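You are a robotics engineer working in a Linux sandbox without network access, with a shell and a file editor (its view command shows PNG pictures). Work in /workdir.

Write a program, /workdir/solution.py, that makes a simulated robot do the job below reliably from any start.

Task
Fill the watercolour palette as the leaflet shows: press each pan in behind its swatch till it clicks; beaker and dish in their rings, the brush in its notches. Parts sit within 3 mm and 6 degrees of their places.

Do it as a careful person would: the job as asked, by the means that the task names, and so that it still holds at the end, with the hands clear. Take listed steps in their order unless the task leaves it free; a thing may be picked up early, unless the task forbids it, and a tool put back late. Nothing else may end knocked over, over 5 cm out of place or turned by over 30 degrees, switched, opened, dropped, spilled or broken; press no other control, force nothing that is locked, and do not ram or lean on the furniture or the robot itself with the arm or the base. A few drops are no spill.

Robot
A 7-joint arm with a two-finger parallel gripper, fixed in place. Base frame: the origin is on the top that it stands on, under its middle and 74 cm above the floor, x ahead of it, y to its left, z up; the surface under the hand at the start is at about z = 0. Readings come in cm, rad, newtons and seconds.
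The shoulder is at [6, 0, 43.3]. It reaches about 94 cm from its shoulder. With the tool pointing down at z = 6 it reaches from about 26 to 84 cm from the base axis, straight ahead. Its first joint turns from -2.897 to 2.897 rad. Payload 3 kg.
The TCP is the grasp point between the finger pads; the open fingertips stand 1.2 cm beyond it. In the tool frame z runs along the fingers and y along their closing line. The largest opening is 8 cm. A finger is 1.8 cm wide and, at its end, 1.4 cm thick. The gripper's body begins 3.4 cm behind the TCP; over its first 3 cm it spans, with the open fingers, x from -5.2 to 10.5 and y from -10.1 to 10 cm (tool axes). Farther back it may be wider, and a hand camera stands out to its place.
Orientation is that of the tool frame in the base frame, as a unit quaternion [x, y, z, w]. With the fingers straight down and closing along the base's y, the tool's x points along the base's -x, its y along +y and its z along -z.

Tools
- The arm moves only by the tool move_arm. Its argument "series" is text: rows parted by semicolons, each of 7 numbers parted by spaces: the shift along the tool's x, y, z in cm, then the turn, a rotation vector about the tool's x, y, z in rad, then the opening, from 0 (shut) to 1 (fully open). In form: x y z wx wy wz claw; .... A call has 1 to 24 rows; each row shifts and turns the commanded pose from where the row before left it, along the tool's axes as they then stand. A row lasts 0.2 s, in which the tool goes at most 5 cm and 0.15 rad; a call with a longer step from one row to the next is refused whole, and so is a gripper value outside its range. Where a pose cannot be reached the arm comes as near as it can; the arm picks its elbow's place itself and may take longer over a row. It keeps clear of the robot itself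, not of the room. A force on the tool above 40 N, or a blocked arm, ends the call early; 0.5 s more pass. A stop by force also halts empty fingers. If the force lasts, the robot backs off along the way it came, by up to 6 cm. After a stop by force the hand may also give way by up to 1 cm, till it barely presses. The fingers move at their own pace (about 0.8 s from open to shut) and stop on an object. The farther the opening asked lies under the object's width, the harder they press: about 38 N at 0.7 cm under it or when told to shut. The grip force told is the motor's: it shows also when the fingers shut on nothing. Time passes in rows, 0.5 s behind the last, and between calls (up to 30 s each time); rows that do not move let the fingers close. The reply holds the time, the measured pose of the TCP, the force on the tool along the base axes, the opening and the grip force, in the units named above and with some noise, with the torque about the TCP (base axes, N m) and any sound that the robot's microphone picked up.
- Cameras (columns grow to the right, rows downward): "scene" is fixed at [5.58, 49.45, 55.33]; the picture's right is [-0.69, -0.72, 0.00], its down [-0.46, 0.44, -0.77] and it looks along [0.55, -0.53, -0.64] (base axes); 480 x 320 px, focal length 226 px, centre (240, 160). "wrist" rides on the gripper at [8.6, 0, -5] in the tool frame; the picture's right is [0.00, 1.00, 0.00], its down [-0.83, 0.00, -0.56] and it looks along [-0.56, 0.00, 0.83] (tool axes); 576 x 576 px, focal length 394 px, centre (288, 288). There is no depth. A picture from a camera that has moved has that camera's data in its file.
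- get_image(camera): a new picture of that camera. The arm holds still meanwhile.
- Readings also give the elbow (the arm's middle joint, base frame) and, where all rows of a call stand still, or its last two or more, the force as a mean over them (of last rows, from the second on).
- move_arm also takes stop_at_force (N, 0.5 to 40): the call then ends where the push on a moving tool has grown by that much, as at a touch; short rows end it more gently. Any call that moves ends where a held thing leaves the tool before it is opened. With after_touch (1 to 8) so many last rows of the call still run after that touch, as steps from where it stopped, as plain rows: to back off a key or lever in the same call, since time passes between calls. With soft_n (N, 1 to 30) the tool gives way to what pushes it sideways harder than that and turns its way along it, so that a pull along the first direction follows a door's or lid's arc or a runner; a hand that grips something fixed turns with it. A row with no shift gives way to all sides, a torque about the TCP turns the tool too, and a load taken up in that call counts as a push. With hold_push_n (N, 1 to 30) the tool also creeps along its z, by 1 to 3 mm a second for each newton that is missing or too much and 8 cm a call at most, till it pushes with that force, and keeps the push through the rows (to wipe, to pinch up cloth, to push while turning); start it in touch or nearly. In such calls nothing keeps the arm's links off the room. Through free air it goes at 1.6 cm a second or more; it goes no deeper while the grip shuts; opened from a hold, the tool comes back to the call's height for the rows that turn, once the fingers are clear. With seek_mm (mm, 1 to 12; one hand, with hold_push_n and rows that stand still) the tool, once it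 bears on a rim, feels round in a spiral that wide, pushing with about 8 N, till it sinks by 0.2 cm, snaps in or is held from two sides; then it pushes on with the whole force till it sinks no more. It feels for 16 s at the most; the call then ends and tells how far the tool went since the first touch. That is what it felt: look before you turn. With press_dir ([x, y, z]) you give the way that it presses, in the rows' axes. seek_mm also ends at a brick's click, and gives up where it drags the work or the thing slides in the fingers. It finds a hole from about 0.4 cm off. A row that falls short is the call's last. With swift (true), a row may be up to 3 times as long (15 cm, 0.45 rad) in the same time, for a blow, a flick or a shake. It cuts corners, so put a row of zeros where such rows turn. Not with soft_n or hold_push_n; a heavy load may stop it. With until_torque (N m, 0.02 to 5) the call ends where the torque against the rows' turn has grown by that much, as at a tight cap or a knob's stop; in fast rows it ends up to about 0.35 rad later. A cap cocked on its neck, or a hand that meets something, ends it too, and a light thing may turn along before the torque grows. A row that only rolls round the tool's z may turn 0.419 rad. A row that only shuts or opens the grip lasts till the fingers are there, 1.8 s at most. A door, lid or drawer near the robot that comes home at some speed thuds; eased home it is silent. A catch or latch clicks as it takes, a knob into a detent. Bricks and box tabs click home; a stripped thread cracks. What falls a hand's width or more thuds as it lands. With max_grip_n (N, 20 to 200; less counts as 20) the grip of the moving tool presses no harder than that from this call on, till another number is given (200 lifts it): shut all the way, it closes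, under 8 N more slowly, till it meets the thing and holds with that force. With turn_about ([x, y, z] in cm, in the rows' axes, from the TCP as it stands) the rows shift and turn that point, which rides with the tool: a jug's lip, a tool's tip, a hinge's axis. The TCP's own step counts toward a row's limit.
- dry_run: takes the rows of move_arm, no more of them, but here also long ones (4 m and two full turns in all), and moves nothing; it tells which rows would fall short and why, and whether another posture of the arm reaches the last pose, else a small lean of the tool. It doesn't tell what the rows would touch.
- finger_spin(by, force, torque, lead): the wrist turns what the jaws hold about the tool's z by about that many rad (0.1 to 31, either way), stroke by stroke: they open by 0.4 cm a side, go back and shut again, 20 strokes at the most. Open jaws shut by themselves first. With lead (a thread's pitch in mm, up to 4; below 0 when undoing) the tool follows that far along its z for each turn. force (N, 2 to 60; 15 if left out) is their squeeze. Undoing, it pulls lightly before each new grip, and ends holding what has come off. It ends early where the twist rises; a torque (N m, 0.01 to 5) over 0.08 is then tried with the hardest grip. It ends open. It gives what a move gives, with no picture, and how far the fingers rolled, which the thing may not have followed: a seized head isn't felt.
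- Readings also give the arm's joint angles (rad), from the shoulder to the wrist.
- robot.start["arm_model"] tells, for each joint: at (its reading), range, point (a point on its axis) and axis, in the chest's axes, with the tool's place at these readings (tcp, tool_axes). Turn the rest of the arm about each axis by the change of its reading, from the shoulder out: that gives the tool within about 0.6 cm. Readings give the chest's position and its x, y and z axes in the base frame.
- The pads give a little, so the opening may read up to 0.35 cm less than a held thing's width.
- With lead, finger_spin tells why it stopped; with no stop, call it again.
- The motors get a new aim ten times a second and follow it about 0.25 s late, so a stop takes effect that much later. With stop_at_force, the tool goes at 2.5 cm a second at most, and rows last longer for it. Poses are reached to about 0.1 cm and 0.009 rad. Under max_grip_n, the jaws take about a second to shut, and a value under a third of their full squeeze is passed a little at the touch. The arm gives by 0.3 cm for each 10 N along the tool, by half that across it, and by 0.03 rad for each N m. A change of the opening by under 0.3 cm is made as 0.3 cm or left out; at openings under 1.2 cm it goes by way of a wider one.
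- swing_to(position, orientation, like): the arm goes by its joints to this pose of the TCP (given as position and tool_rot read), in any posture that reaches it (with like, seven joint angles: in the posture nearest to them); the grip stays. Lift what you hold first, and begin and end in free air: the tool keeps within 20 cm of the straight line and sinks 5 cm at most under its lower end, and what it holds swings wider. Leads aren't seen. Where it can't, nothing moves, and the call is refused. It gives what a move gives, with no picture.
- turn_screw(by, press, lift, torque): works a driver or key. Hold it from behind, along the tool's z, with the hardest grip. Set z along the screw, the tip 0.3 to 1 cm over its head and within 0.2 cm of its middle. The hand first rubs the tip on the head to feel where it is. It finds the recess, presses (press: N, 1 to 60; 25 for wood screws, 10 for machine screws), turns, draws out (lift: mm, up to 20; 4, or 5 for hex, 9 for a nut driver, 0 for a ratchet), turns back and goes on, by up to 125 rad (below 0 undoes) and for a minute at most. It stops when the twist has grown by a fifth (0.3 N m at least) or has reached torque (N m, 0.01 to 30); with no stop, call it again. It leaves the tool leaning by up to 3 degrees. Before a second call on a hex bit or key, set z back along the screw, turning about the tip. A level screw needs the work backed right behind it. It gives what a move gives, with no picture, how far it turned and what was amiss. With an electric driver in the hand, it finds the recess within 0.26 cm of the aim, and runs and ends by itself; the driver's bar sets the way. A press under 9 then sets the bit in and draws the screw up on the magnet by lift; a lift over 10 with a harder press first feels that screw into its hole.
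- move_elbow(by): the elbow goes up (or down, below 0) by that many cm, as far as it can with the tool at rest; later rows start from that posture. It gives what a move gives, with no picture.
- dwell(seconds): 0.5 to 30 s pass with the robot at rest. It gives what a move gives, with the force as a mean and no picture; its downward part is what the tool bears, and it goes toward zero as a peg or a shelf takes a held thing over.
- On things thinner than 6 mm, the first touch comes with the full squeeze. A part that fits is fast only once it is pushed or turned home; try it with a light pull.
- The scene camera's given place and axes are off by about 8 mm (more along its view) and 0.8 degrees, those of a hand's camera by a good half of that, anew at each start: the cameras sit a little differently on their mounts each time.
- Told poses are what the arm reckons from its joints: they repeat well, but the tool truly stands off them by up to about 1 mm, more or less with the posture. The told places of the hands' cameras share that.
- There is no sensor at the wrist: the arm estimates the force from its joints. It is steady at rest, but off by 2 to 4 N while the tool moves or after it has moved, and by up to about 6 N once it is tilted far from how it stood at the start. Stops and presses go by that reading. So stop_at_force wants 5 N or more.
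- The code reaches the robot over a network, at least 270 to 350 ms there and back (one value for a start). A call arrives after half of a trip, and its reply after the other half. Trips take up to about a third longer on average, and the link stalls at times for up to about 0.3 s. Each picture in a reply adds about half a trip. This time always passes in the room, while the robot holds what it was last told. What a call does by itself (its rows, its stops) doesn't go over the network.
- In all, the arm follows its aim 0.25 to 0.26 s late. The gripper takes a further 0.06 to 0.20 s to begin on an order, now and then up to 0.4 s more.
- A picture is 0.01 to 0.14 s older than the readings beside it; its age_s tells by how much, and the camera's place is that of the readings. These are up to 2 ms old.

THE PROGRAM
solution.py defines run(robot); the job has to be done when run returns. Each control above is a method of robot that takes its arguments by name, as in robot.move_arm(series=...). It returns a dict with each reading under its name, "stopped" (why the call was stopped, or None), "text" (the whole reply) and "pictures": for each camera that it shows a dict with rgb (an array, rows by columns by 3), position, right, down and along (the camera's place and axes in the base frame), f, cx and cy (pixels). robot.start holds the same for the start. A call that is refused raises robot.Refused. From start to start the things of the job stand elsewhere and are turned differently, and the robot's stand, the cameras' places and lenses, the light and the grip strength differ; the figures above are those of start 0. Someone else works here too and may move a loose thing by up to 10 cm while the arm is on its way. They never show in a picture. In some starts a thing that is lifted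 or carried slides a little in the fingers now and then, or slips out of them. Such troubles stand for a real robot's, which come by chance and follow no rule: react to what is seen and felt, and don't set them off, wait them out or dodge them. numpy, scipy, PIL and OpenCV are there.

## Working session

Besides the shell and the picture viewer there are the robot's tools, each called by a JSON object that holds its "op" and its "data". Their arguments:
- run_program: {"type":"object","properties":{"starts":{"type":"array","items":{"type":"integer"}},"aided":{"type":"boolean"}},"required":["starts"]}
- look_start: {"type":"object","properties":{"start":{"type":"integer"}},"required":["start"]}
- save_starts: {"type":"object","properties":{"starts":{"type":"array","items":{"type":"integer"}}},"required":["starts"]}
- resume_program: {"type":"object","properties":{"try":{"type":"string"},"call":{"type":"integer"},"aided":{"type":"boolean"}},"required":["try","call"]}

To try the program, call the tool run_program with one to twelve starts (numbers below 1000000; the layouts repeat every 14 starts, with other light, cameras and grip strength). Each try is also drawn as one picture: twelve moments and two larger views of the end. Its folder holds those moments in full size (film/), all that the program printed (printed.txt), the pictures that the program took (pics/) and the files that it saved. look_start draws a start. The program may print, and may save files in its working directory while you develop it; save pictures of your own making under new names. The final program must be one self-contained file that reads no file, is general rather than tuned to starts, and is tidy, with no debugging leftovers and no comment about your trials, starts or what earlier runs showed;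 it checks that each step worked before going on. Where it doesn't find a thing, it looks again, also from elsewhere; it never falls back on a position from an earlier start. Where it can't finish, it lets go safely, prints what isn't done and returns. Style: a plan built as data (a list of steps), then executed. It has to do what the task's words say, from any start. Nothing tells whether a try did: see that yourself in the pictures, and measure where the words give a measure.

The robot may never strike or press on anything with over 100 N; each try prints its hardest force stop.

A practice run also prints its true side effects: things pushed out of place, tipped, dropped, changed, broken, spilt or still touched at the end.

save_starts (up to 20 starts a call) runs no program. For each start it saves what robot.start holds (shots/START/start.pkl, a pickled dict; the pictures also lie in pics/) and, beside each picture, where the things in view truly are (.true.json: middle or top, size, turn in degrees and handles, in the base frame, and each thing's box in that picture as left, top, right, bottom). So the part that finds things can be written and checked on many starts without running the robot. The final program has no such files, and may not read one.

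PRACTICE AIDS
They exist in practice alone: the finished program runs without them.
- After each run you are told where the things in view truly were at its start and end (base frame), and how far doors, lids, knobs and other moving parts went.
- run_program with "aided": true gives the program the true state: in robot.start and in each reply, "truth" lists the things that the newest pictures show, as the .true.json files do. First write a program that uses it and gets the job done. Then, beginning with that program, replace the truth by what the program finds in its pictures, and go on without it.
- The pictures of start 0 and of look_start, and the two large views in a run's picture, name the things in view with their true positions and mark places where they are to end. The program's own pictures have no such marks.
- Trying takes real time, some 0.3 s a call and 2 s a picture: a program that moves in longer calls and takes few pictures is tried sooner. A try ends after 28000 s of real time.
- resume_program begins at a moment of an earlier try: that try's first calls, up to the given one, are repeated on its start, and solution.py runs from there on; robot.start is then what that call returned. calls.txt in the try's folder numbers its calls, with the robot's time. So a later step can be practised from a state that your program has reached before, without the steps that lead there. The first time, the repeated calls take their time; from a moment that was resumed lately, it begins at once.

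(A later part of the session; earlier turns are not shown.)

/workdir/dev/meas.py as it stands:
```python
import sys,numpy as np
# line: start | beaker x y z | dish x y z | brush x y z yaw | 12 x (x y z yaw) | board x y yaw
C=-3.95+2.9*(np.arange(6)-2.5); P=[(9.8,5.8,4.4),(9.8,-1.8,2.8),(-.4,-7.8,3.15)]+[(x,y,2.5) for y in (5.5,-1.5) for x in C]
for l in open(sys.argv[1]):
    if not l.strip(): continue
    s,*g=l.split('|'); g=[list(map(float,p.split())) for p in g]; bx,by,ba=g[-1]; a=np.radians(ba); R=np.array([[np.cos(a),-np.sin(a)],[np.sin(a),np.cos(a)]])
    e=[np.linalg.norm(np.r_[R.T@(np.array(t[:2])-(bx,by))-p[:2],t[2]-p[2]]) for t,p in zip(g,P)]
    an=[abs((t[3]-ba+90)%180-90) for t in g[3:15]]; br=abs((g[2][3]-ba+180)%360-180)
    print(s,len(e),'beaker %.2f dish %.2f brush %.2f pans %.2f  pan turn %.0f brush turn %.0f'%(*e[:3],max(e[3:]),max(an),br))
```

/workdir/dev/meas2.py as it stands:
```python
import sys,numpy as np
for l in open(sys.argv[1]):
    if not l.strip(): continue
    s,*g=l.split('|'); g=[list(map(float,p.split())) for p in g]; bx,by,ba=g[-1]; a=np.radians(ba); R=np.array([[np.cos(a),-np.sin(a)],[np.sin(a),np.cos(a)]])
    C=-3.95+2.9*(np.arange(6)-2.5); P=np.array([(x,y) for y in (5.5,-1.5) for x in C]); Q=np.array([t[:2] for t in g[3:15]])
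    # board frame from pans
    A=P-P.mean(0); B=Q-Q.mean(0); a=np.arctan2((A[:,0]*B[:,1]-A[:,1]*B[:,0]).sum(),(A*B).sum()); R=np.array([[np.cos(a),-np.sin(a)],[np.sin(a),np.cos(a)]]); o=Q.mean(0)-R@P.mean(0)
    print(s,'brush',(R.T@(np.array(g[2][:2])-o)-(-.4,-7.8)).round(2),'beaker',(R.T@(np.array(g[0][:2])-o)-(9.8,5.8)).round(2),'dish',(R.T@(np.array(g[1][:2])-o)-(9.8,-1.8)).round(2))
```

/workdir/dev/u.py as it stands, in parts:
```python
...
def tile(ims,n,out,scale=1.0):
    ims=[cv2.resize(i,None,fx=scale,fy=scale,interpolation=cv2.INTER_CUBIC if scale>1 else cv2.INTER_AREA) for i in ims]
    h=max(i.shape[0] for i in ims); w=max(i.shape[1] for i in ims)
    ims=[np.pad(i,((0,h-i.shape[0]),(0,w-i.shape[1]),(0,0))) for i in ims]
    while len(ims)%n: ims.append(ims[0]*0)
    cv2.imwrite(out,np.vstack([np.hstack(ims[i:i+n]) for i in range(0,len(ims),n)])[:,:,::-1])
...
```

{"op": "run_program", "data": {"starts": [7001,7002,7004,7005,7006,7008,7011,7012], "aided": false}}

```text
start 7001: the program ran to its end; ended at 675 s after 411 calls; force stops 0; side effects: none; picture: runs/027_start7001/film.png
truly, at the start (base frame, cm): water beaker middle [51.3, -5.6, 2.6], turned 8.0 degrees; porcelain dish middle [19.5, -9.8, 1.0], turned 54.0 degrees; mop brush middle [83.1, 28.2, 1.9], turned -111.0 degrees; yellow paint pan middle [37.6, -6.0, 0.7], turned -131.0 degrees; orange paint pan middle [61.6, 45.5, 0.7], turned 56.0 degrees; red paint pan middle [45.1, -0.4, 0.7], turned -143.0 degrees; pink paint pan middle [53.4, 37.3, 0.7], turned -147.0 degrees; purple paint pan middle [31.8, 18.3, 0.7], turned -173.0 degrees; blue paint pan middle [60.3, 38.1, 0.7], turned -125.0 degrees; teal paint pan middle [71.8, 36.2, 0.7], turned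 -123.0 degrees; green paint pan middle [36.9, 3.5, 0.7], turned -131.0 degrees; brown paint pan middle [57.1, 42.2, 0.7], turned -7.0 degrees; black paint pan middle [26.3, 1.5, 0.7], turned -158.0 degrees; grey paint pan middle [29.9, 5.9, 0.7], turned -163.0 degrees; white paint pan middle [52.8, 46.8, 0.7], turned -119.0 degrees; palette board middle [53.0, 17.7, 1.8], turned -135.0 degrees
truly, at the end (base frame, cm): water beaker middle [50.4, 6.5, 4.4], turned 24.0 degrees; porcelain dish middle [45.0, 12.0, 2.8], turned 159.0 degrees; mop brush middle [48.2, 23.5, 3.2], turned -135.0 degrees; yellow paint pan middle [65.1, 21.6, 2.5], turned -135.0 degrees; orange paint pan middle [63.0, 19.5, 2.5], turned 45.0 degrees; red paint pan middle [60.9, 17.5, 2.5], turned -135.0 degrees; pink paint pan middle [58.9, 15.4, 2.5], turned -135.0 degrees; purple paint pan middle [56.8, 13.4, 2.5], turned -135.0 degrees; blue paint pan middle [54.7, 11.4, 2.5], turned -135.0 degrees; teal paint pan middle [60.1, 26.5, 2.5], turned -135.0 degrees; green paint pan middle [58.1, 24.5, 2.5], turned -135.0 degrees; brown paint pan middle [56.0, 22.5, 2.5], turned -135.0 degrees; black paint pan middle [53.9, 20.4, 2.5], turned -135.0 degrees; grey paint pan middle [51.9, 18.4, 2.5], turned -135.0 degrees; white paint pan middle [49.8, 16.3, 2.5], turned -135.0 degrees; palette board middle [53.2, 17.6, 1.8], turned -135.0 degrees
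The palette is filled.

start 7002: the program ran to its end; ended at 661 s after 383 calls; force stops 0; side effects: none; picture: runs/027_start7002/film.png
truly, at the start (base frame, cm): water beaker middle [38.7, -67.4, 2.6], turned 114.0 degrees; porcelain dish middle [37.3, -56.8, 1.0], turned -56.0 degrees; mop brush middle [37.7, -4.2, 1.9], turned -88.0 degrees; yellow paint pan middle [27.9, -61.1, 0.7], turned -121.0 degrees; orange paint pan middle [32.0, -3.8, 0.7], turned -49.0 degrees; red paint pan middle [31.8, -70.5, 0.7], turned -87.0 degrees; pink paint pan middle [30.4, -15.6, 0.7], turned 162.0 degrees; purple paint pan middle [13.3, -59.5, 0.7], turned -120.0 degrees; blue paint pan middle [18.2, -14.1, 0.7], turned -96.0 degrees; teal paint pan middle [29.4, -9.6, 0.7], turned -49.0 degrees; green paint pan middle [28.6, -53.5, 0.7], turned -115.0 degrees; brown paint pan middle [9.6, -16.3, 0.7], turned -125.0 degrees; black paint pan middle [23.9, -71.0, 0.7], turned -74.0 degrees; grey paint pan middle [11.5, -44.8, 0.7], turned -81.0 degrees; white paint pan middle [25.6, -14.6, 0.7], turned -85.0 degrees; palette board middle [30.0, -35.0, 1.8], turned -90.0 degrees
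truly, at the end (base frame, cm): water beaker middle [36.0, -44.7, 4.4], turned 84.0 degrees; porcelain dish middle [28.3, -44.7, 2.8], turned 169.0 degrees; mop brush middle [22.3, -34.5, 3.2], turned -90.0 degrees; yellow paint pan middle [35.6, -23.7, 2.5], turned -90.0 degrees; orange paint pan middle [35.6, -26.6, 2.5], turned 90.0 degrees; red paint pan middle [35.6, -29.5, 2.5], turned 90.0 degrees; pink paint pan middle [35.6, -32.4, 2.5], turned -90.0 degrees; purple paint pan middle [35.6, -35.3, 2.5], turned -90.0 degrees; blue paint pan middle [35.6, -38.2, 2.5], turned -90.0 degrees; teal paint pan middle [28.6, -23.7, 2.5], turned -90.0 degrees; green paint pan middle [28.6, -26.6, 2.5], turned 90.0 degrees; brown paint pan middle [28.6, -29.5, 2.5], turned -89.0 degrees; black paint pan middle [28.6, -32.4, 2.5], turned 90.0 degrees; grey paint pan middle [28.6, -35.3, 2.5], turned 90.0 degrees; white paint pan middle [28.6, -38.2, 2.5], turned -90.0 degrees; palette board middle [30.1, -34.9, 1.8], turned -90.0 degrees
The palette is filled.

start 7004: the program ran to its end; ended at 782 s after 458 calls; force stops 0; side effects: none; picture: runs/027_start7004/film.png
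truly, at the start (base frame, cm): water beaker middle [76.7, 19.1, 2.6], turned 105.0 degrees; porcelain dish middle [62.8, 39.8, 1.0], turned -73.0 degrees; mop brush middle [7.1, 37.0, 1.9], turned 14.0 degrees; yellow paint pan middle [55.0, 38.5, 0.7], turned -33.0 degrees; orange paint pan middle [2.3, 29.5, 0.7], turned 0.0 degrees; red paint pan middle [61.8, 29.7, 0.7], turned -30.0 degrees; pink paint pan middle [15.9, 30.6, 0.7], turned -12.0 degrees; purple paint pan middle [58.4, 14.2, 0.7], turned -8.0 degrees; blue paint pan middle [15.4, 17.9, 0.7], turned 28.0 degrees; teal paint pan middle [9.6, 29.4, 0.7], turned 19.0 degrees; green paint pan middle [53.6, 32.8, 0.7], turned 17.0 degrees; brown paint pan middle [15.8, 24.1, 0.7], turned 175.0 degrees; black paint pan middle [70.3, 19.1, 0.7], turned -13.0 degrees; grey paint pan middle [47.9, 9.9, 0.7], turned -20.0 degrees; white paint pan middle [6.7, 24.1, 0.7], turned -7.0 degrees; palette board middle [35.0, 30.0, 1.8], turned 0.0 degrees
truly, at the end (base frame, cm): water beaker middle [44.9, 35.9, 4.4], turned 164.0 degrees; porcelain dish middle [44.8, 28.3, 2.8], turned -13.0 degrees; mop brush middle [34.7, 22.4, 3.2], turned -1.0 degrees; yellow paint pan middle [23.9, 35.7, 2.5], turned 0.0 degrees; orange paint pan middle [26.8, 35.7, 2.5], turned 180.0 degrees; red paint pan middle [29.7, 35.7, 2.5], turned 0.0 degrees; pink paint pan middle [32.6, 35.7, 2.5], turned 180.0 degrees; purple paint pan middle [35.5, 35.6, 2.5], turned 179.0 degrees; blue paint pan middle [38.4, 35.6, 2.5], turned -1.0 degrees; teal paint pan middle [23.8, 28.7, 2.5], turned 0.0 degrees; green paint pan middle [26.7, 28.7, 2.5], turned 0.0 degrees; brown paint pan middle [29.6, 28.7, 2.5], turned 180.0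 degrees; black paint pan middle [32.5, 28.7, 2.5], turned 0.0 degrees; grey paint pan middle [35.4, 28.6, 2.5], turned 0.0 degrees; white paint pan middle [38.3, 28.6, 2.5], turned 180.0 degrees; palette board middle [35.0, 30.1, 1.8], turned 0.0 degrees
Trouble: the blue pan did not click in.
The palette is filled.

start 7005: the program ran to its end; ended at 583 s after 354 calls; force stops 0; side effects: none; picture: runs/027_start7005/film.png
truly, at the start (base frame, cm): water beaker middle [55.9, 34.6, 2.6], turned -51.0 degrees; porcelain dish middle [22.6, 14.0, 1.0], turned -83.0 degrees; mop brush middle [66.4, 45.6, 1.9], turned -119.0 degrees; yellow paint pan middle [29.5, 22.1, 0.7], turned -128.0 degrees; orange paint pan middle [56.5, 51.7, 0.7], turned -133.0 degrees; red paint pan middle [18.4, 20.3, 0.7], turned -126.0 degrees; pink paint pan middle [52.5, 49.7, 0.7], turned -138.0 degrees; purple paint pan middle [16.3, 42.9, 0.7], turned -111.0 degrees; blue paint pan middle [41.7, 61.2, 0.7], turned -149.0 degrees; teal paint pan middle [62.6, 53.1, 0.7], turned -151.0 degrees; green paint pan middle [23.8, 28.4, 0.7], turned -128.0 degrees; brown paint pan middle [36.8, 66.2, 0.7], turned 178.0 degrees; black paint pan middle [7.3, 36.4, 0.7], turned -150.0 degrees; grey paint pan middle [20.0, 46.7, 0.7], turned -123.0 degrees; white paint pan middle [49.3, 65.7, 0.7], turned -167.0 degrees; palette board middle [38.9, 38.9, 1.8], turned -135.0 degrees
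truly, at the end (base frame, cm): water beaker middle [36.1, 27.9, 4.4], turned -67.0 degrees; porcelain dish middle [30.7, 33.4, 2.8], turned 37.0 degrees; mop brush middle [33.8, 44.8, 3.2], turned -135.0 degrees; yellow paint pan middle [50.7, 42.9, 2.5], turned -135.0 degrees; orange paint pan middle [48.7, 40.9, 2.5], turned -135.0 degrees; red paint pan middle [46.6, 38.8, 2.5], turned -135.0 degrees; pink paint pan middle [44.6, 36.8, 2.5], turned -135.0 degrees; purple paint pan middle [42.5, 34.7, 2.5], turned -135.0 degrees; blue paint pan middle [40.5, 32.7, 2.5], turned -135.0 degrees; teal paint pan middle [45.8, 47.9, 2.5], turned -135.0 degrees; green paint pan middle [43.7, 45.8, 2.5], turned 45.0 degrees; brown paint pan middle [41.7, 43.8, 2.5], turned -135.0 degrees; black paint pan middle [39.6, 41.7, 2.5], turned 45.0 degrees; grey paint pan middle [37.6, 39.7, 2.5], turned -135.0 degrees; white paint pan middle [35.5, 37.6, 2.5], turned 44.0 degrees; palette board middle [38.9, 38.9, 1.8], turned -135.0 degrees
The palette is filled.

start 7006: the program ran to its end; ended at 731 s after 403 calls; force stops 0; side effects: none; picture: runs/027_start7006/film.png
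truly, at the start (base frame, cm): water beaker middle [69.6, 39.7, 2.6], turned -128.0 degrees; porcelain dish middle [86.8, 22.5, 1.0], turned -124.0 degrees; mop brush middle [14.1, 35.2, 1.9], turned -10.0 degrees; yellow paint pan middle [75.2, 33.1, 0.7], turned 1.0 degrees; orange paint pan middle [13.7, 26.8, 0.7], turned 17.0 degrees; red paint pan middle [79.0, 38.1, 0.7], turned -17.0 degrees; pink paint pan middle [26.6, 29.9, 0.7], turned 16.0 degrees; purple paint pan middle [71.6, 26.9, 0.7], turned 27.0 degrees; blue paint pan middle [25.8, 14.4, 0.7], turned -159.0 degrees; teal paint pan middle [21.3, 28.2, 0.7], turned -133.0 degrees; green paint pan middle [65.1, 32.1, 0.7], turned -18.0 degrees; brown paint pan middle [25.4, 19.9, 0.7], turned 16.0 degrees; black paint pan middle [77.2, 10.5, 0.7], turned 41.0 degrees; grey paint pan middle [56.2, 10.3, 0.7], turned -6.0 degrees; white paint pan middle [17.0, 11.6, 0.7], turned -32.0 degrees; palette board middle [45.0, 30.0, 1.8], turned 0.0 degrees
truly, at the end (base frame, cm): water beaker middle [55.0, 36.0, 4.4], turned 6.0 degrees; porcelain dish middle [55.0, 28.3, 2.8], turned -4.0 degrees; mop brush middle [44.7, 22.4, 3.2], turned 0.0 degrees; yellow paint pan middle [33.9, 35.7, 2.5], turned 0.0 degrees; orange paint pan middle [36.8, 35.7, 2.5], turned 0.0 degrees; red paint pan middle [39.7, 35.7, 2.5], turned 180.0 degrees; pink paint pan middle [42.6, 35.7, 2.5], turned 0.0 degrees; purple paint pan middle [45.5, 35.7, 2.5], turned 0.0 degrees; blue paint pan middle [48.4, 35.7, 2.5], turned 0.0 degrees; teal paint pan middle [33.9, 28.7, 2.5], turned 0.0 degrees; green paint pan middle [36.8, 28.7, 2.5], turned 180.0 degrees; brown paint pan middle [39.7, 28.7, 2.5], turned 180.0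 degrees; black paint pan middle [42.6, 28.7, 2.5], turned 0.0 degrees; grey paint pan middle [45.5, 28.7, 2.5], turned 0.0 degrees; white paint pan middle [48.4, 28.7, 2.5], turned 0.0 degrees; palette board middle [45.1, 30.2, 1.8], turned 0.0 degrees
The palette is filled.

start 7008: the program ran to its end; ended at 687 s after 420 calls; force stops 1, the hardest at 40 N; side effects: none; picture: runs/027_start7008/film.png
truly, at the start (base frame, cm): mop brush middle [77.8, 43.8, 1.9], turned -135.0 degrees; orange paint pan middle [71.7, 50.2, 0.7], turned -101.0 degrees; pink paint pan middle [67.7, 39.5, 0.7], turned 60.0 degrees; blue paint pan middle [50.8, 49.3, 0.7], turned -98.0 degrees; teal paint pan middle [60.3, 45.6, 0.7], turned -104.0 degrees; green paint pan middle [35.2, 10.7, 0.7], turned -143.0 degrees; brown paint pan middle [59.9, 54.4, 0.7], turned -138.0 degrees; grey paint pan middle [30.8, 15.2, 0.7], turned -131.0 degrees; white paint pan middle [59.7, 61.7, 0.7], turned -81.0 degrees; palette board middle [53.0, 24.8, 1.8], turned -135.0 degrees
truly, at the end (base frame, cm): water beaker middle [50.3, 13.8, 4.4], turned -122.0 degrees; porcelain dish middle [45.0, 19.1, 2.8], turned 48.0 degrees; mop brush middle [48.0, 30.7, 3.2], turned -135.0 degrees; yellow paint pan middle [64.9, 28.8, 2.5], turned -135.0 degrees; orange paint pan middle [62.9, 26.8, 2.5], turned -135.0 degrees; red paint pan middle [60.8, 24.7, 2.5], turned -135.0 degrees; pink paint pan middle [58.8, 22.7, 2.5], turned 45.0 degrees; purple paint pan middle [56.7, 20.6, 2.5], turned -135.0 degrees; blue paint pan middle [54.7, 18.6, 2.5], turned -135.0 degrees; teal paint pan middle [60.0, 33.8, 2.5], turned -135.0 degrees; green paint pan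 middle [57.9, 31.7, 2.5], turned -135.0 degrees; brown paint pan middle [55.9, 29.7, 2.5], turned 45.0 degrees; black paint pan middle [53.8, 27.6, 2.5], turned -135.0 degrees; grey paint pan middle [51.8, 25.6, 2.5], turned -135.0 degrees; white paint pan middle [49.7, 23.5, 2.5], turned 45.0 degrees; palette board middle [53.1, 24.8, 1.8], turned -135.0 degrees
The palette is filled.

start 7011: the program ran to its end; ended at 674 s after 424 calls; force stops 0; side effects: none; picture: runs/027_start7011/film.png
truly, at the start (base frame, cm): mop brush middle [81.7, 31.1, 1.9], turned -116.0 degrees; orange paint pan middle [63.4, 41.9, 0.7], turned -121.0 degrees; pink paint pan middle [73.1, 33.1, 0.7], turned -132.0 degrees; blue paint pan middle [69.5, 38.3, 0.7], turned 44.0 degrees; teal paint pan middle [79.8, 39.3, 0.7], turned -135.0 degrees; brown paint pan middle [56.9, 44.1, 0.7], turned -169.0 degrees; grey paint pan middle [39.8, 21.0, 0.7], turned -108.0 degrees; white paint pan middle [66.2, 47.0, 0.7], turned -97.0 degrees; palette board middle [60.1, 17.7, 1.8], turned -135.0 degrees
truly, at the end (base frame, cm): water beaker middle [57.4, 6.6, 4.4], turned -98.0 degrees; porcelain dish middle [52.1, 12.1, 2.8], turned 76.0 degrees; mop brush middle [55.0, 23.4, 3.2], turned -135.0 degrees; yellow paint pan middle [72.0, 21.7, 2.5], turned -135.0 degrees; orange paint pan middle [70.0, 19.7, 2.5], turned -135.0 degrees; red paint pan middle [67.9, 17.6, 2.5], turned -135.0 degrees; pink paint pan middle [65.9, 15.6, 2.5], turned -135.0 degrees; purple paint pan middle [63.8, 13.5, 2.5], turned -135.0 degrees; blue paint pan middle [61.8, 11.5, 2.5], turned 45.0 degrees; teal paint pan middle [67.1, 26.7, 2.5], turned -135.0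 degrees; green paint pan middle [65.0, 24.6, 2.5], turned -135.0 degrees; brown paint pan middle [63.0, 22.6, 2.5], turned -135.0 degrees; black paint pan middle [60.9, 20.5, 2.5], turned -135.0 degrees; grey paint pan middle [58.9, 18.5, 2.5], turned -135.0 degrees; white paint pan middle [56.8, 16.4, 2.5], turned -135.0 degrees; palette board middle [60.2, 17.7, 1.8], turned -135.0 degrees
Trouble: the grey pan does not go into its place.
The palette is filled.

start 7012: the program ran to its end; ended at 601 s after 384 calls; force stops 2, the hardest at 40 N; side effects: none; picture: runs/027_start7012/film.png
truly, at the start (base frame, cm): water beaker middle [62.0, -8.1, 2.6], turned -23.0 degrees; porcelain dish middle [51.5, -9.7, 1.0], turned -72.0 degrees; mop brush middle [84.4, 29.3, 1.9], turned -144.0 degrees; yellow paint pan middle [41.8, -7.1, 0.7], turned -118.0 degrees; orange paint pan middle [80.3, 34.9, 0.7], turned -114.0 degrees; red paint pan middle [34.8, 13.1, 0.7], turned 63.0 degrees; pink paint pan middle [64.6, 41.4, 0.7], turned -175.0 degrees; purple paint pan middle [31.9, 19.1, 0.7], turned -174.0 degrees; blue paint pan middle [58.0, 36.6, 0.7], turned 76.0 degrees; teal paint pan middle [73.3, 31.4, 0.7], turned -172.0 degrees; green paint pan middle [49.7, 1.2, 0.7], turned -125.0 degrees; brown paint pan middle [61.8, 48.1, 0.7], turned -121.0 degrees; black paint pan middle [38.2, 4.5, 0.7], turned -134.0 degrees; grey paint pan middle [46.3, -1.6, 0.7], turned -132.0 degrees; white paint pan middle [68.3, 53.6, 0.7], turned -157.0 degrees; palette board middle [60.1, 17.7, 1.8], turned -135.0 degrees
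truly, at the end (base frame, cm): water beaker middle [57.5, 6.6, 4.4], turned 6.0 degrees; porcelain dish middle [52.2, 12.0, 2.8], turned -101.0 degrees; mop brush middle [55.2, 23.5, 3.2], turned -135.0 degrees; yellow paint pan middle [72.2, 21.7, 2.5], turned -135.0 degrees; orange paint pan middle [70.2, 19.6, 2.5], turned -135.0 degrees; red paint pan middle [68.1, 17.6, 2.5], turned 45.0 degrees; pink paint pan middle [66.1, 15.6, 2.5], turned -135.0 degrees; purple paint pan middle [64.0, 13.5, 2.5], turned -135.0 degrees; blue paint pan middle [61.9, 11.5, 2.5], turned 45.0 degrees; teal paint pan middle [67.3, 26.7, 2.5], turned -135.0 degrees; green paint pan middle [65.2, 24.6, 2.5], turned -135.0 degrees; brown paint pan middle [63.2, 22.6, 2.5], turned -135.0 degrees; black paint pan middle [61.1, 20.5, 2.5], turned -135.0 degrees; grey paint pan middle [59.1, 18.5, 2.5], turned -135.0 degrees; white paint pan middle [57.0, 16.4, 2.5], turned 45.0 degrees; palette board middle [60.4, 17.7, 1.8], turned -135.0 degrees
The palette is filled.
```

```bash
cd /workdir; cat > tmp/ends2.txt <<'E'
7001|50.4 6.5 4.4|45.0 12.0 2.8|48.2 23.5 3.2 -135|65.1 21.6 2.5 -135|63.0 19.5 2.5 45|60.9 17.5 2.5 -135|58.9 15.4 2.5 -135|56.8 13.4 2.5 -135|54.7 11.4 2.5 -135|60.1 26.5 2.5 -135|58.1 24.5 2.5 -135|56.0 22.5 2.5 -135|53.9 20.4 2.5 -135|51.9 18.4 2.5 -135|49.8 16.3 2.5 -135|53.2 17.6 -135
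7002|36.0 -44.7 4.4|28.3 -44.7 2.8|22.3 -34.5 3.2 -90|35.6 -23.7 2.5 -90|35.6 -26.6 2.5 90|35.6 -29.5 2.5 90|35.6 -32.4 2.5 -90|35.6 -35.3 2.5 -90|35.6 -38.2 2.5 -90|28.6 -23.7 2.5 -90|28.6 -26.6 2.5 90|28.6 -29.5 2.5 -89|28.6 -32.4 2.5 90|28.6 -35.3 2.5 90|28.6 -38.2 2.5 -90|30.1 -34.9 -90
7004|44.9 35.9 4.4|44.8 28.3 2.8|34.7 22.4 3.2 -1|23.9 35.7 2.5 0|26.8 35.7 2.5 180|29.7 35.7 2.5 0|32.6 35.7 2.5 180|35.5 35.6 2.5 179|38.4 35.6 2.5 -1|23.8 28.7 2.5 0|26.7 28.7 2.5 0|29.6 28.7 2.5 180|32.5 28.7 2.5 0|35.4 28.6 2.5 0|38.3 28.6 2.5 180|35.0 30.1 0
7005|36.1 27.9 4.4|30.7 33.4 2.8|33.8 44.8 3.2 -135|50.7 42.9 2.5 -135|48.7 40.9 2.5 -135|46.6 38.8 2.5 -135|44.6 36.8 2.5 -135|42.5 34.7 2.5 -135|40.5 32.7 2.5 -135|45.8 47.9 2.5 -135|43.7 45.8 2.5 45|41.7 43.8 2.5 -135|39.6 41.7 2.5 45|37.6 39.7 2.5 -135|35.5 37.6 2.5 44|38.9 38.9 -135
7006|55.0 36.0 4.4|55.0 28.3 2.8|44.7 22.4 3.2 0|33.9 35.7 2.5 0|36.8 35.7 2.5 0|39.7 35.7 2.5 180|42.6 35.7 2.5 0|45.5 35.7 2.5 0|48.4 35.7 2.5 0|33.9 28.7 2.5 0|36.8 28.7 2.5 180|39.7 28.7 2.5 180|42.6 28.7 2.5 0|45.5 28.7 2.5 0|48.4 28.7 2.5 0|45.1 30.2 0
7008|50.3 13.8 4.4|45.0 19.1 2.8|48.0 30.7 3.2 -135|64.9 28.8 2.5 -135|62.9 26.8 2.5 -135|60.8 24.7 2.5 -135|58.8 22.7 2.5 45|56.7 20.6 2.5 -135|54.7 18.6 2.5 -135|60.0 33.8 2.5 -135|57.9 31.7 2.5 -135|55.9 29.7 2.5 45|53.8 27.6 2.5 -135|51.8 25.6 2.5 -135|49.7 23.5 2.5 45|53.1 24.8 -135
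7011|57.4 6.6 4.4|52.1 12.1 2.8|55.0 23.4 3.2 -135|72.0 21.7 2.5 -135|70.0 19.7 2.5 -135|67.9 17.6 2.5 -135|65.9 15.6 2.5 -135|63.8 13.5 2.5 -135|61.8 11.5 2.5 45|67.1 26.7 2.5 -135|65.0 24.6 2.5 -135|63.0 22.6 2.5 -135|60.9 20.5 2.5 -135|58.9 18.5 2.5 -135|56.8 16.4 2.5 -135|60.2 17.7 -135
7012|57.5 6.6 4.4|52.2 12.0 2.8|55.2 23.5 3.2 -135|72.2 21.7 2.5 -135|70.2 19.6 2.5 -135|68.1 17.6 2.5 45|66.1 15.6 2.5 -135|64.0 13.5 2.5 -135|61.9 11.5 2.5 45|67.3 26.7 2.5 -135|65.2 24.6 2.5 -135|63.2 22.6 2.5 -135|61.1 20.5 2.5 -135|59.1 18.5 2.5 -135|57.0 16.4 2.5 45|60.4 17.7 -135
E
python dev/meas.py tmp/ends2.txt; python dev/meas2.py tmp/ends2.txt
python - <<'E'
import glob,cv2,sys
sys.path.insert(0,'dev'); from u import tile
fs=sorted(glob.glob('runs/02[567]_*/film.png')); ims=[]
for f in fs:
    im=cv2.imread(f)[600:1000,760:1160,::-1].copy(); cv2.putText(im,f.split('start')[1].split('/')[0],(4,390),0,1,(0,255,0),2); ims.append(im)
tile(ims,6,'tmp/a.png',.65)
E
grep -n "#" solution.py | grep -v "# ---" | cut -c1-150; grep -n -E "open\(|pickle|truth|import " solution.py
```

```text
7001 15 beaker 0.07 dish 0.06 brush 0.26 pans 0.10  pan turn 0 brush turn 0
7002 15 beaker 0.10 dish 0.00 brush 0.05 pans 0.00  pan turn 1 brush turn 0
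7004 15 beaker 0.10 dish 0.00 brush 0.15 pans 0.14  pan turn 1 brush turn 1
7005 15 beaker 0.04 dish 0.16 brush 0.17 pans 0.05  pan turn 1 brush turn 0
7006 15 beaker 0.10 dish 0.14 brush 0.05 pans 0.00  pan turn 0 brush turn 0
7008 15 beaker 0.04 dish 0.11 brush 0.17 pans 0.05  pan turn 0 brush turn 0
7011 15 beaker 0.07 dish 0.12 brush 0.11 pans 0.05  pan turn 0 brush turn 0
7012 15 beaker 0.10 dish 0.04 brush 0.06 pans 0.09  pan turn 0 brush turn 0
7001 brush [-0.18  0.07] beaker [0.   0.11] dish [-0.02  0.  ]
7002 brush [ 0. -0.] beaker [0.  0.1] dish [ 0. -0.]
7004 brush [0.15 0.07] beaker [0.01 0.07] dish [-0.01  0.07]
7005 brush [-0.16  0.01] beaker [-0.03 -0.02] dish [-0.1  -0.12]
7006 brush [0. 0.] beaker [0.1 0. ] dish [ 0.1 -0.1]
7008 brush [-0.16  0.01] beaker [-0.03 -0.02] dish [-0.03  0.09]
7011 brush [0.06 0.08] beaker [0.04 0.05] dish [-0.1   0.02]
7012 brush [0.   0.02] beaker [0.09 0.02] dish [0.04 0.06]
18:# The kit.  Board frame: origin in the middle of its top, x toward the rings, y to the back.
37:# Geometry.  Poses are 4 x 4 matrices; most helpers also take stacks of them.
150:# The things, each in a frame about its middle
190:    turns: np.ndarray  # those that leave it the same
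191:    heights: tuple  # of the fingertips over its foot, in a grasp
193:    patch: np.ndarray  # points over which its own colour shows
194:    faces: tuple  # that it can lie on, of those that are alike only one
196:    floors: tuple = (0,)  # the heights at which it may lie with nothing else near
218:# Where the brush differs from what is next to it: a channel, points that are high in it, and low ones.
224:# How a thing can lie: upright, on one of its sides or ends, or upside down.
236:# The leaflet's frame: origin in the middle of its lower edge, y up the sheet.
274:# Pictures
302:    shift: np.ndarray = field(default_factory=pose)  # in the base frame, to agree with the arm's readings
303:    mount: np.ndarray = field(default_factory=pose)  # in its own frame, to agree with its pictures
426:# The board
534:# Finding things in pictures
537:# A thing is gone where it matches less than GONE, and is surely there where it matches more than THERE.
766:# The arm
914:# Choosing grasps, places and routes
920:# Stops on a route: the share of the way, the rise, and the share of the way back to mid-reach.
935:    depth: float  # of the fingertips under the thing's top
1264:# The job
1267:# The steps in the leaflet's order: the thing, its shape, its colour and its place in the board frame.
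1274:# Views in search of the board: how far the hand draws back and rises, and its turn.
1276:# Views of the swatches for calibration: the turn from their bearing, the pitch and the distance.
1287:        self.missing, self.last_seen = set(), {}  # the things yet to be searched for, and where each was lost
1289:    # Moving and looking
1356:    # Finding things
1469:    # Taking and putting
1646:    # Carrying out the plan
7:import itertools
8:from contextlib import suppress
9:from dataclasses import dataclass, field
10:from functools import partial
12:import cv2
13:import numpy as np
14:from scipy.optimize import least_squares, linear_sum_assignment
15:from scipy.spatial.transform import Rotation
```

View /workdir/tmp/a.png

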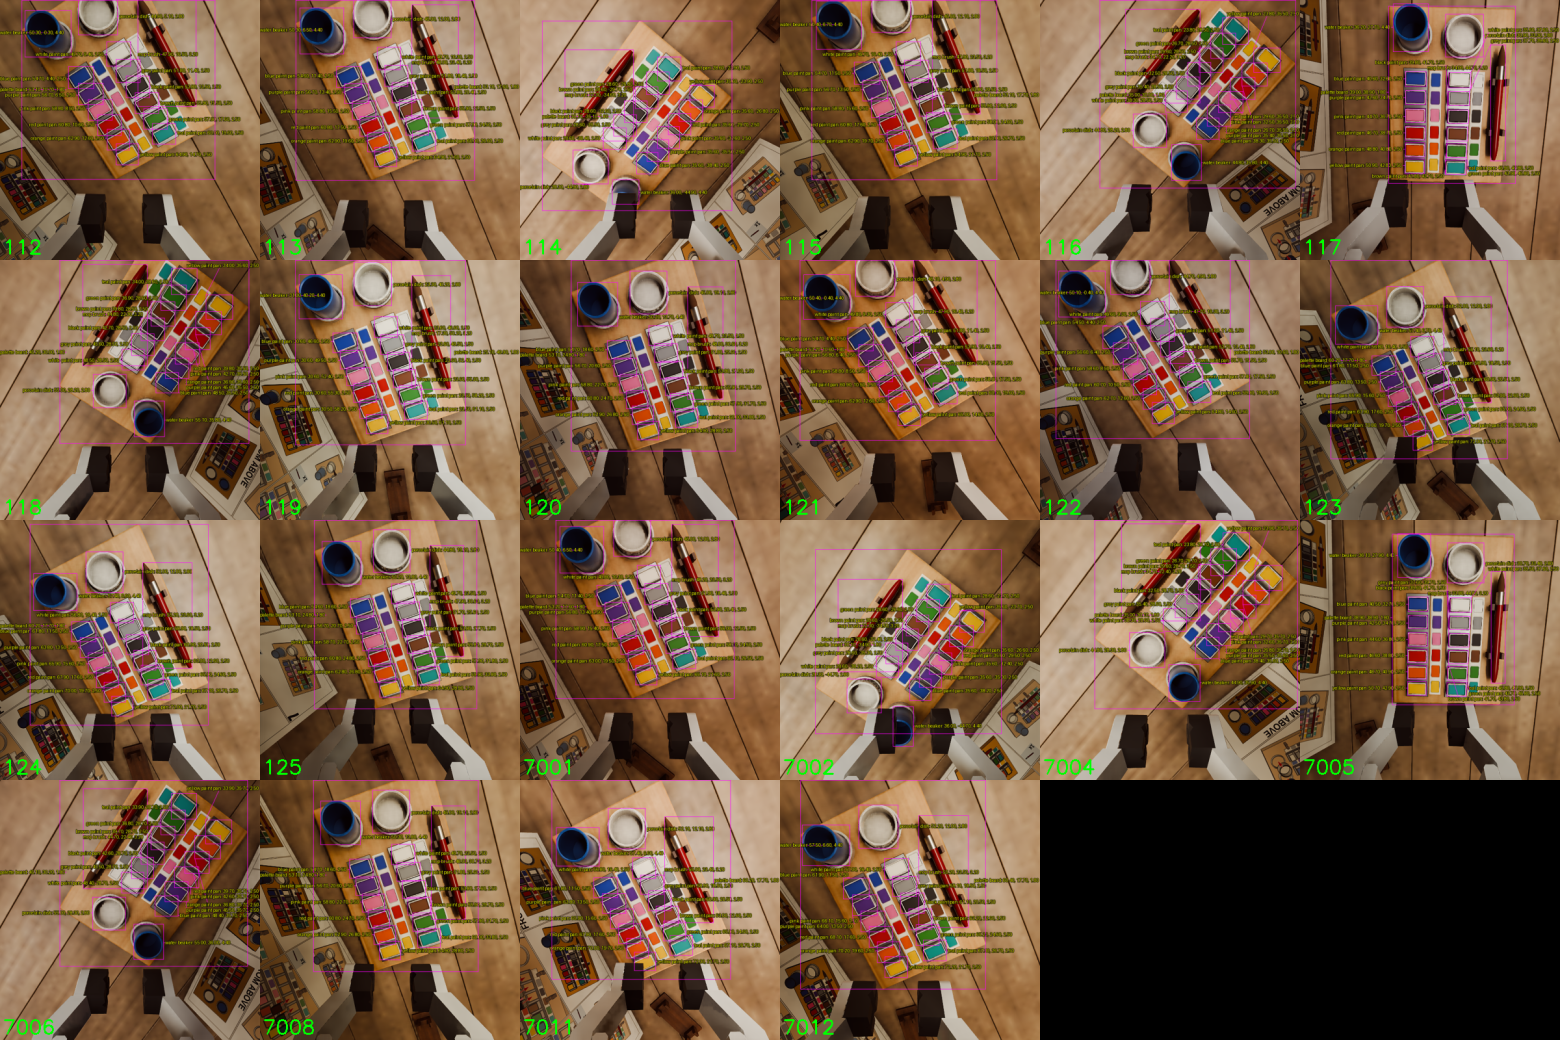

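```bash
cd /workdir && cmp solution.py runs/027_start7012/solution.py && cmp solution.py runs/025_start112/solution.py && echo "tested file = final file"; awk 'length>120' solution.py | wc -l; cat runs/02[567]_*/printed.txt | sort | uniq -c
```

```text
tested file = final file
0
     22 The palette is filled.
      1 Trouble: the beaker does not go into its place.
      2 Trouble: the blue pan did not click in.
      1 Trouble: the blue pan is not in the fingers.
      1 Trouble: the dish is not in the fingers.
      1 Trouble: the grey pan does not go into its place.
      1 Trouble: the orange pan did not click in.
      1 Trouble: the orange pan is not in the fingers.
```

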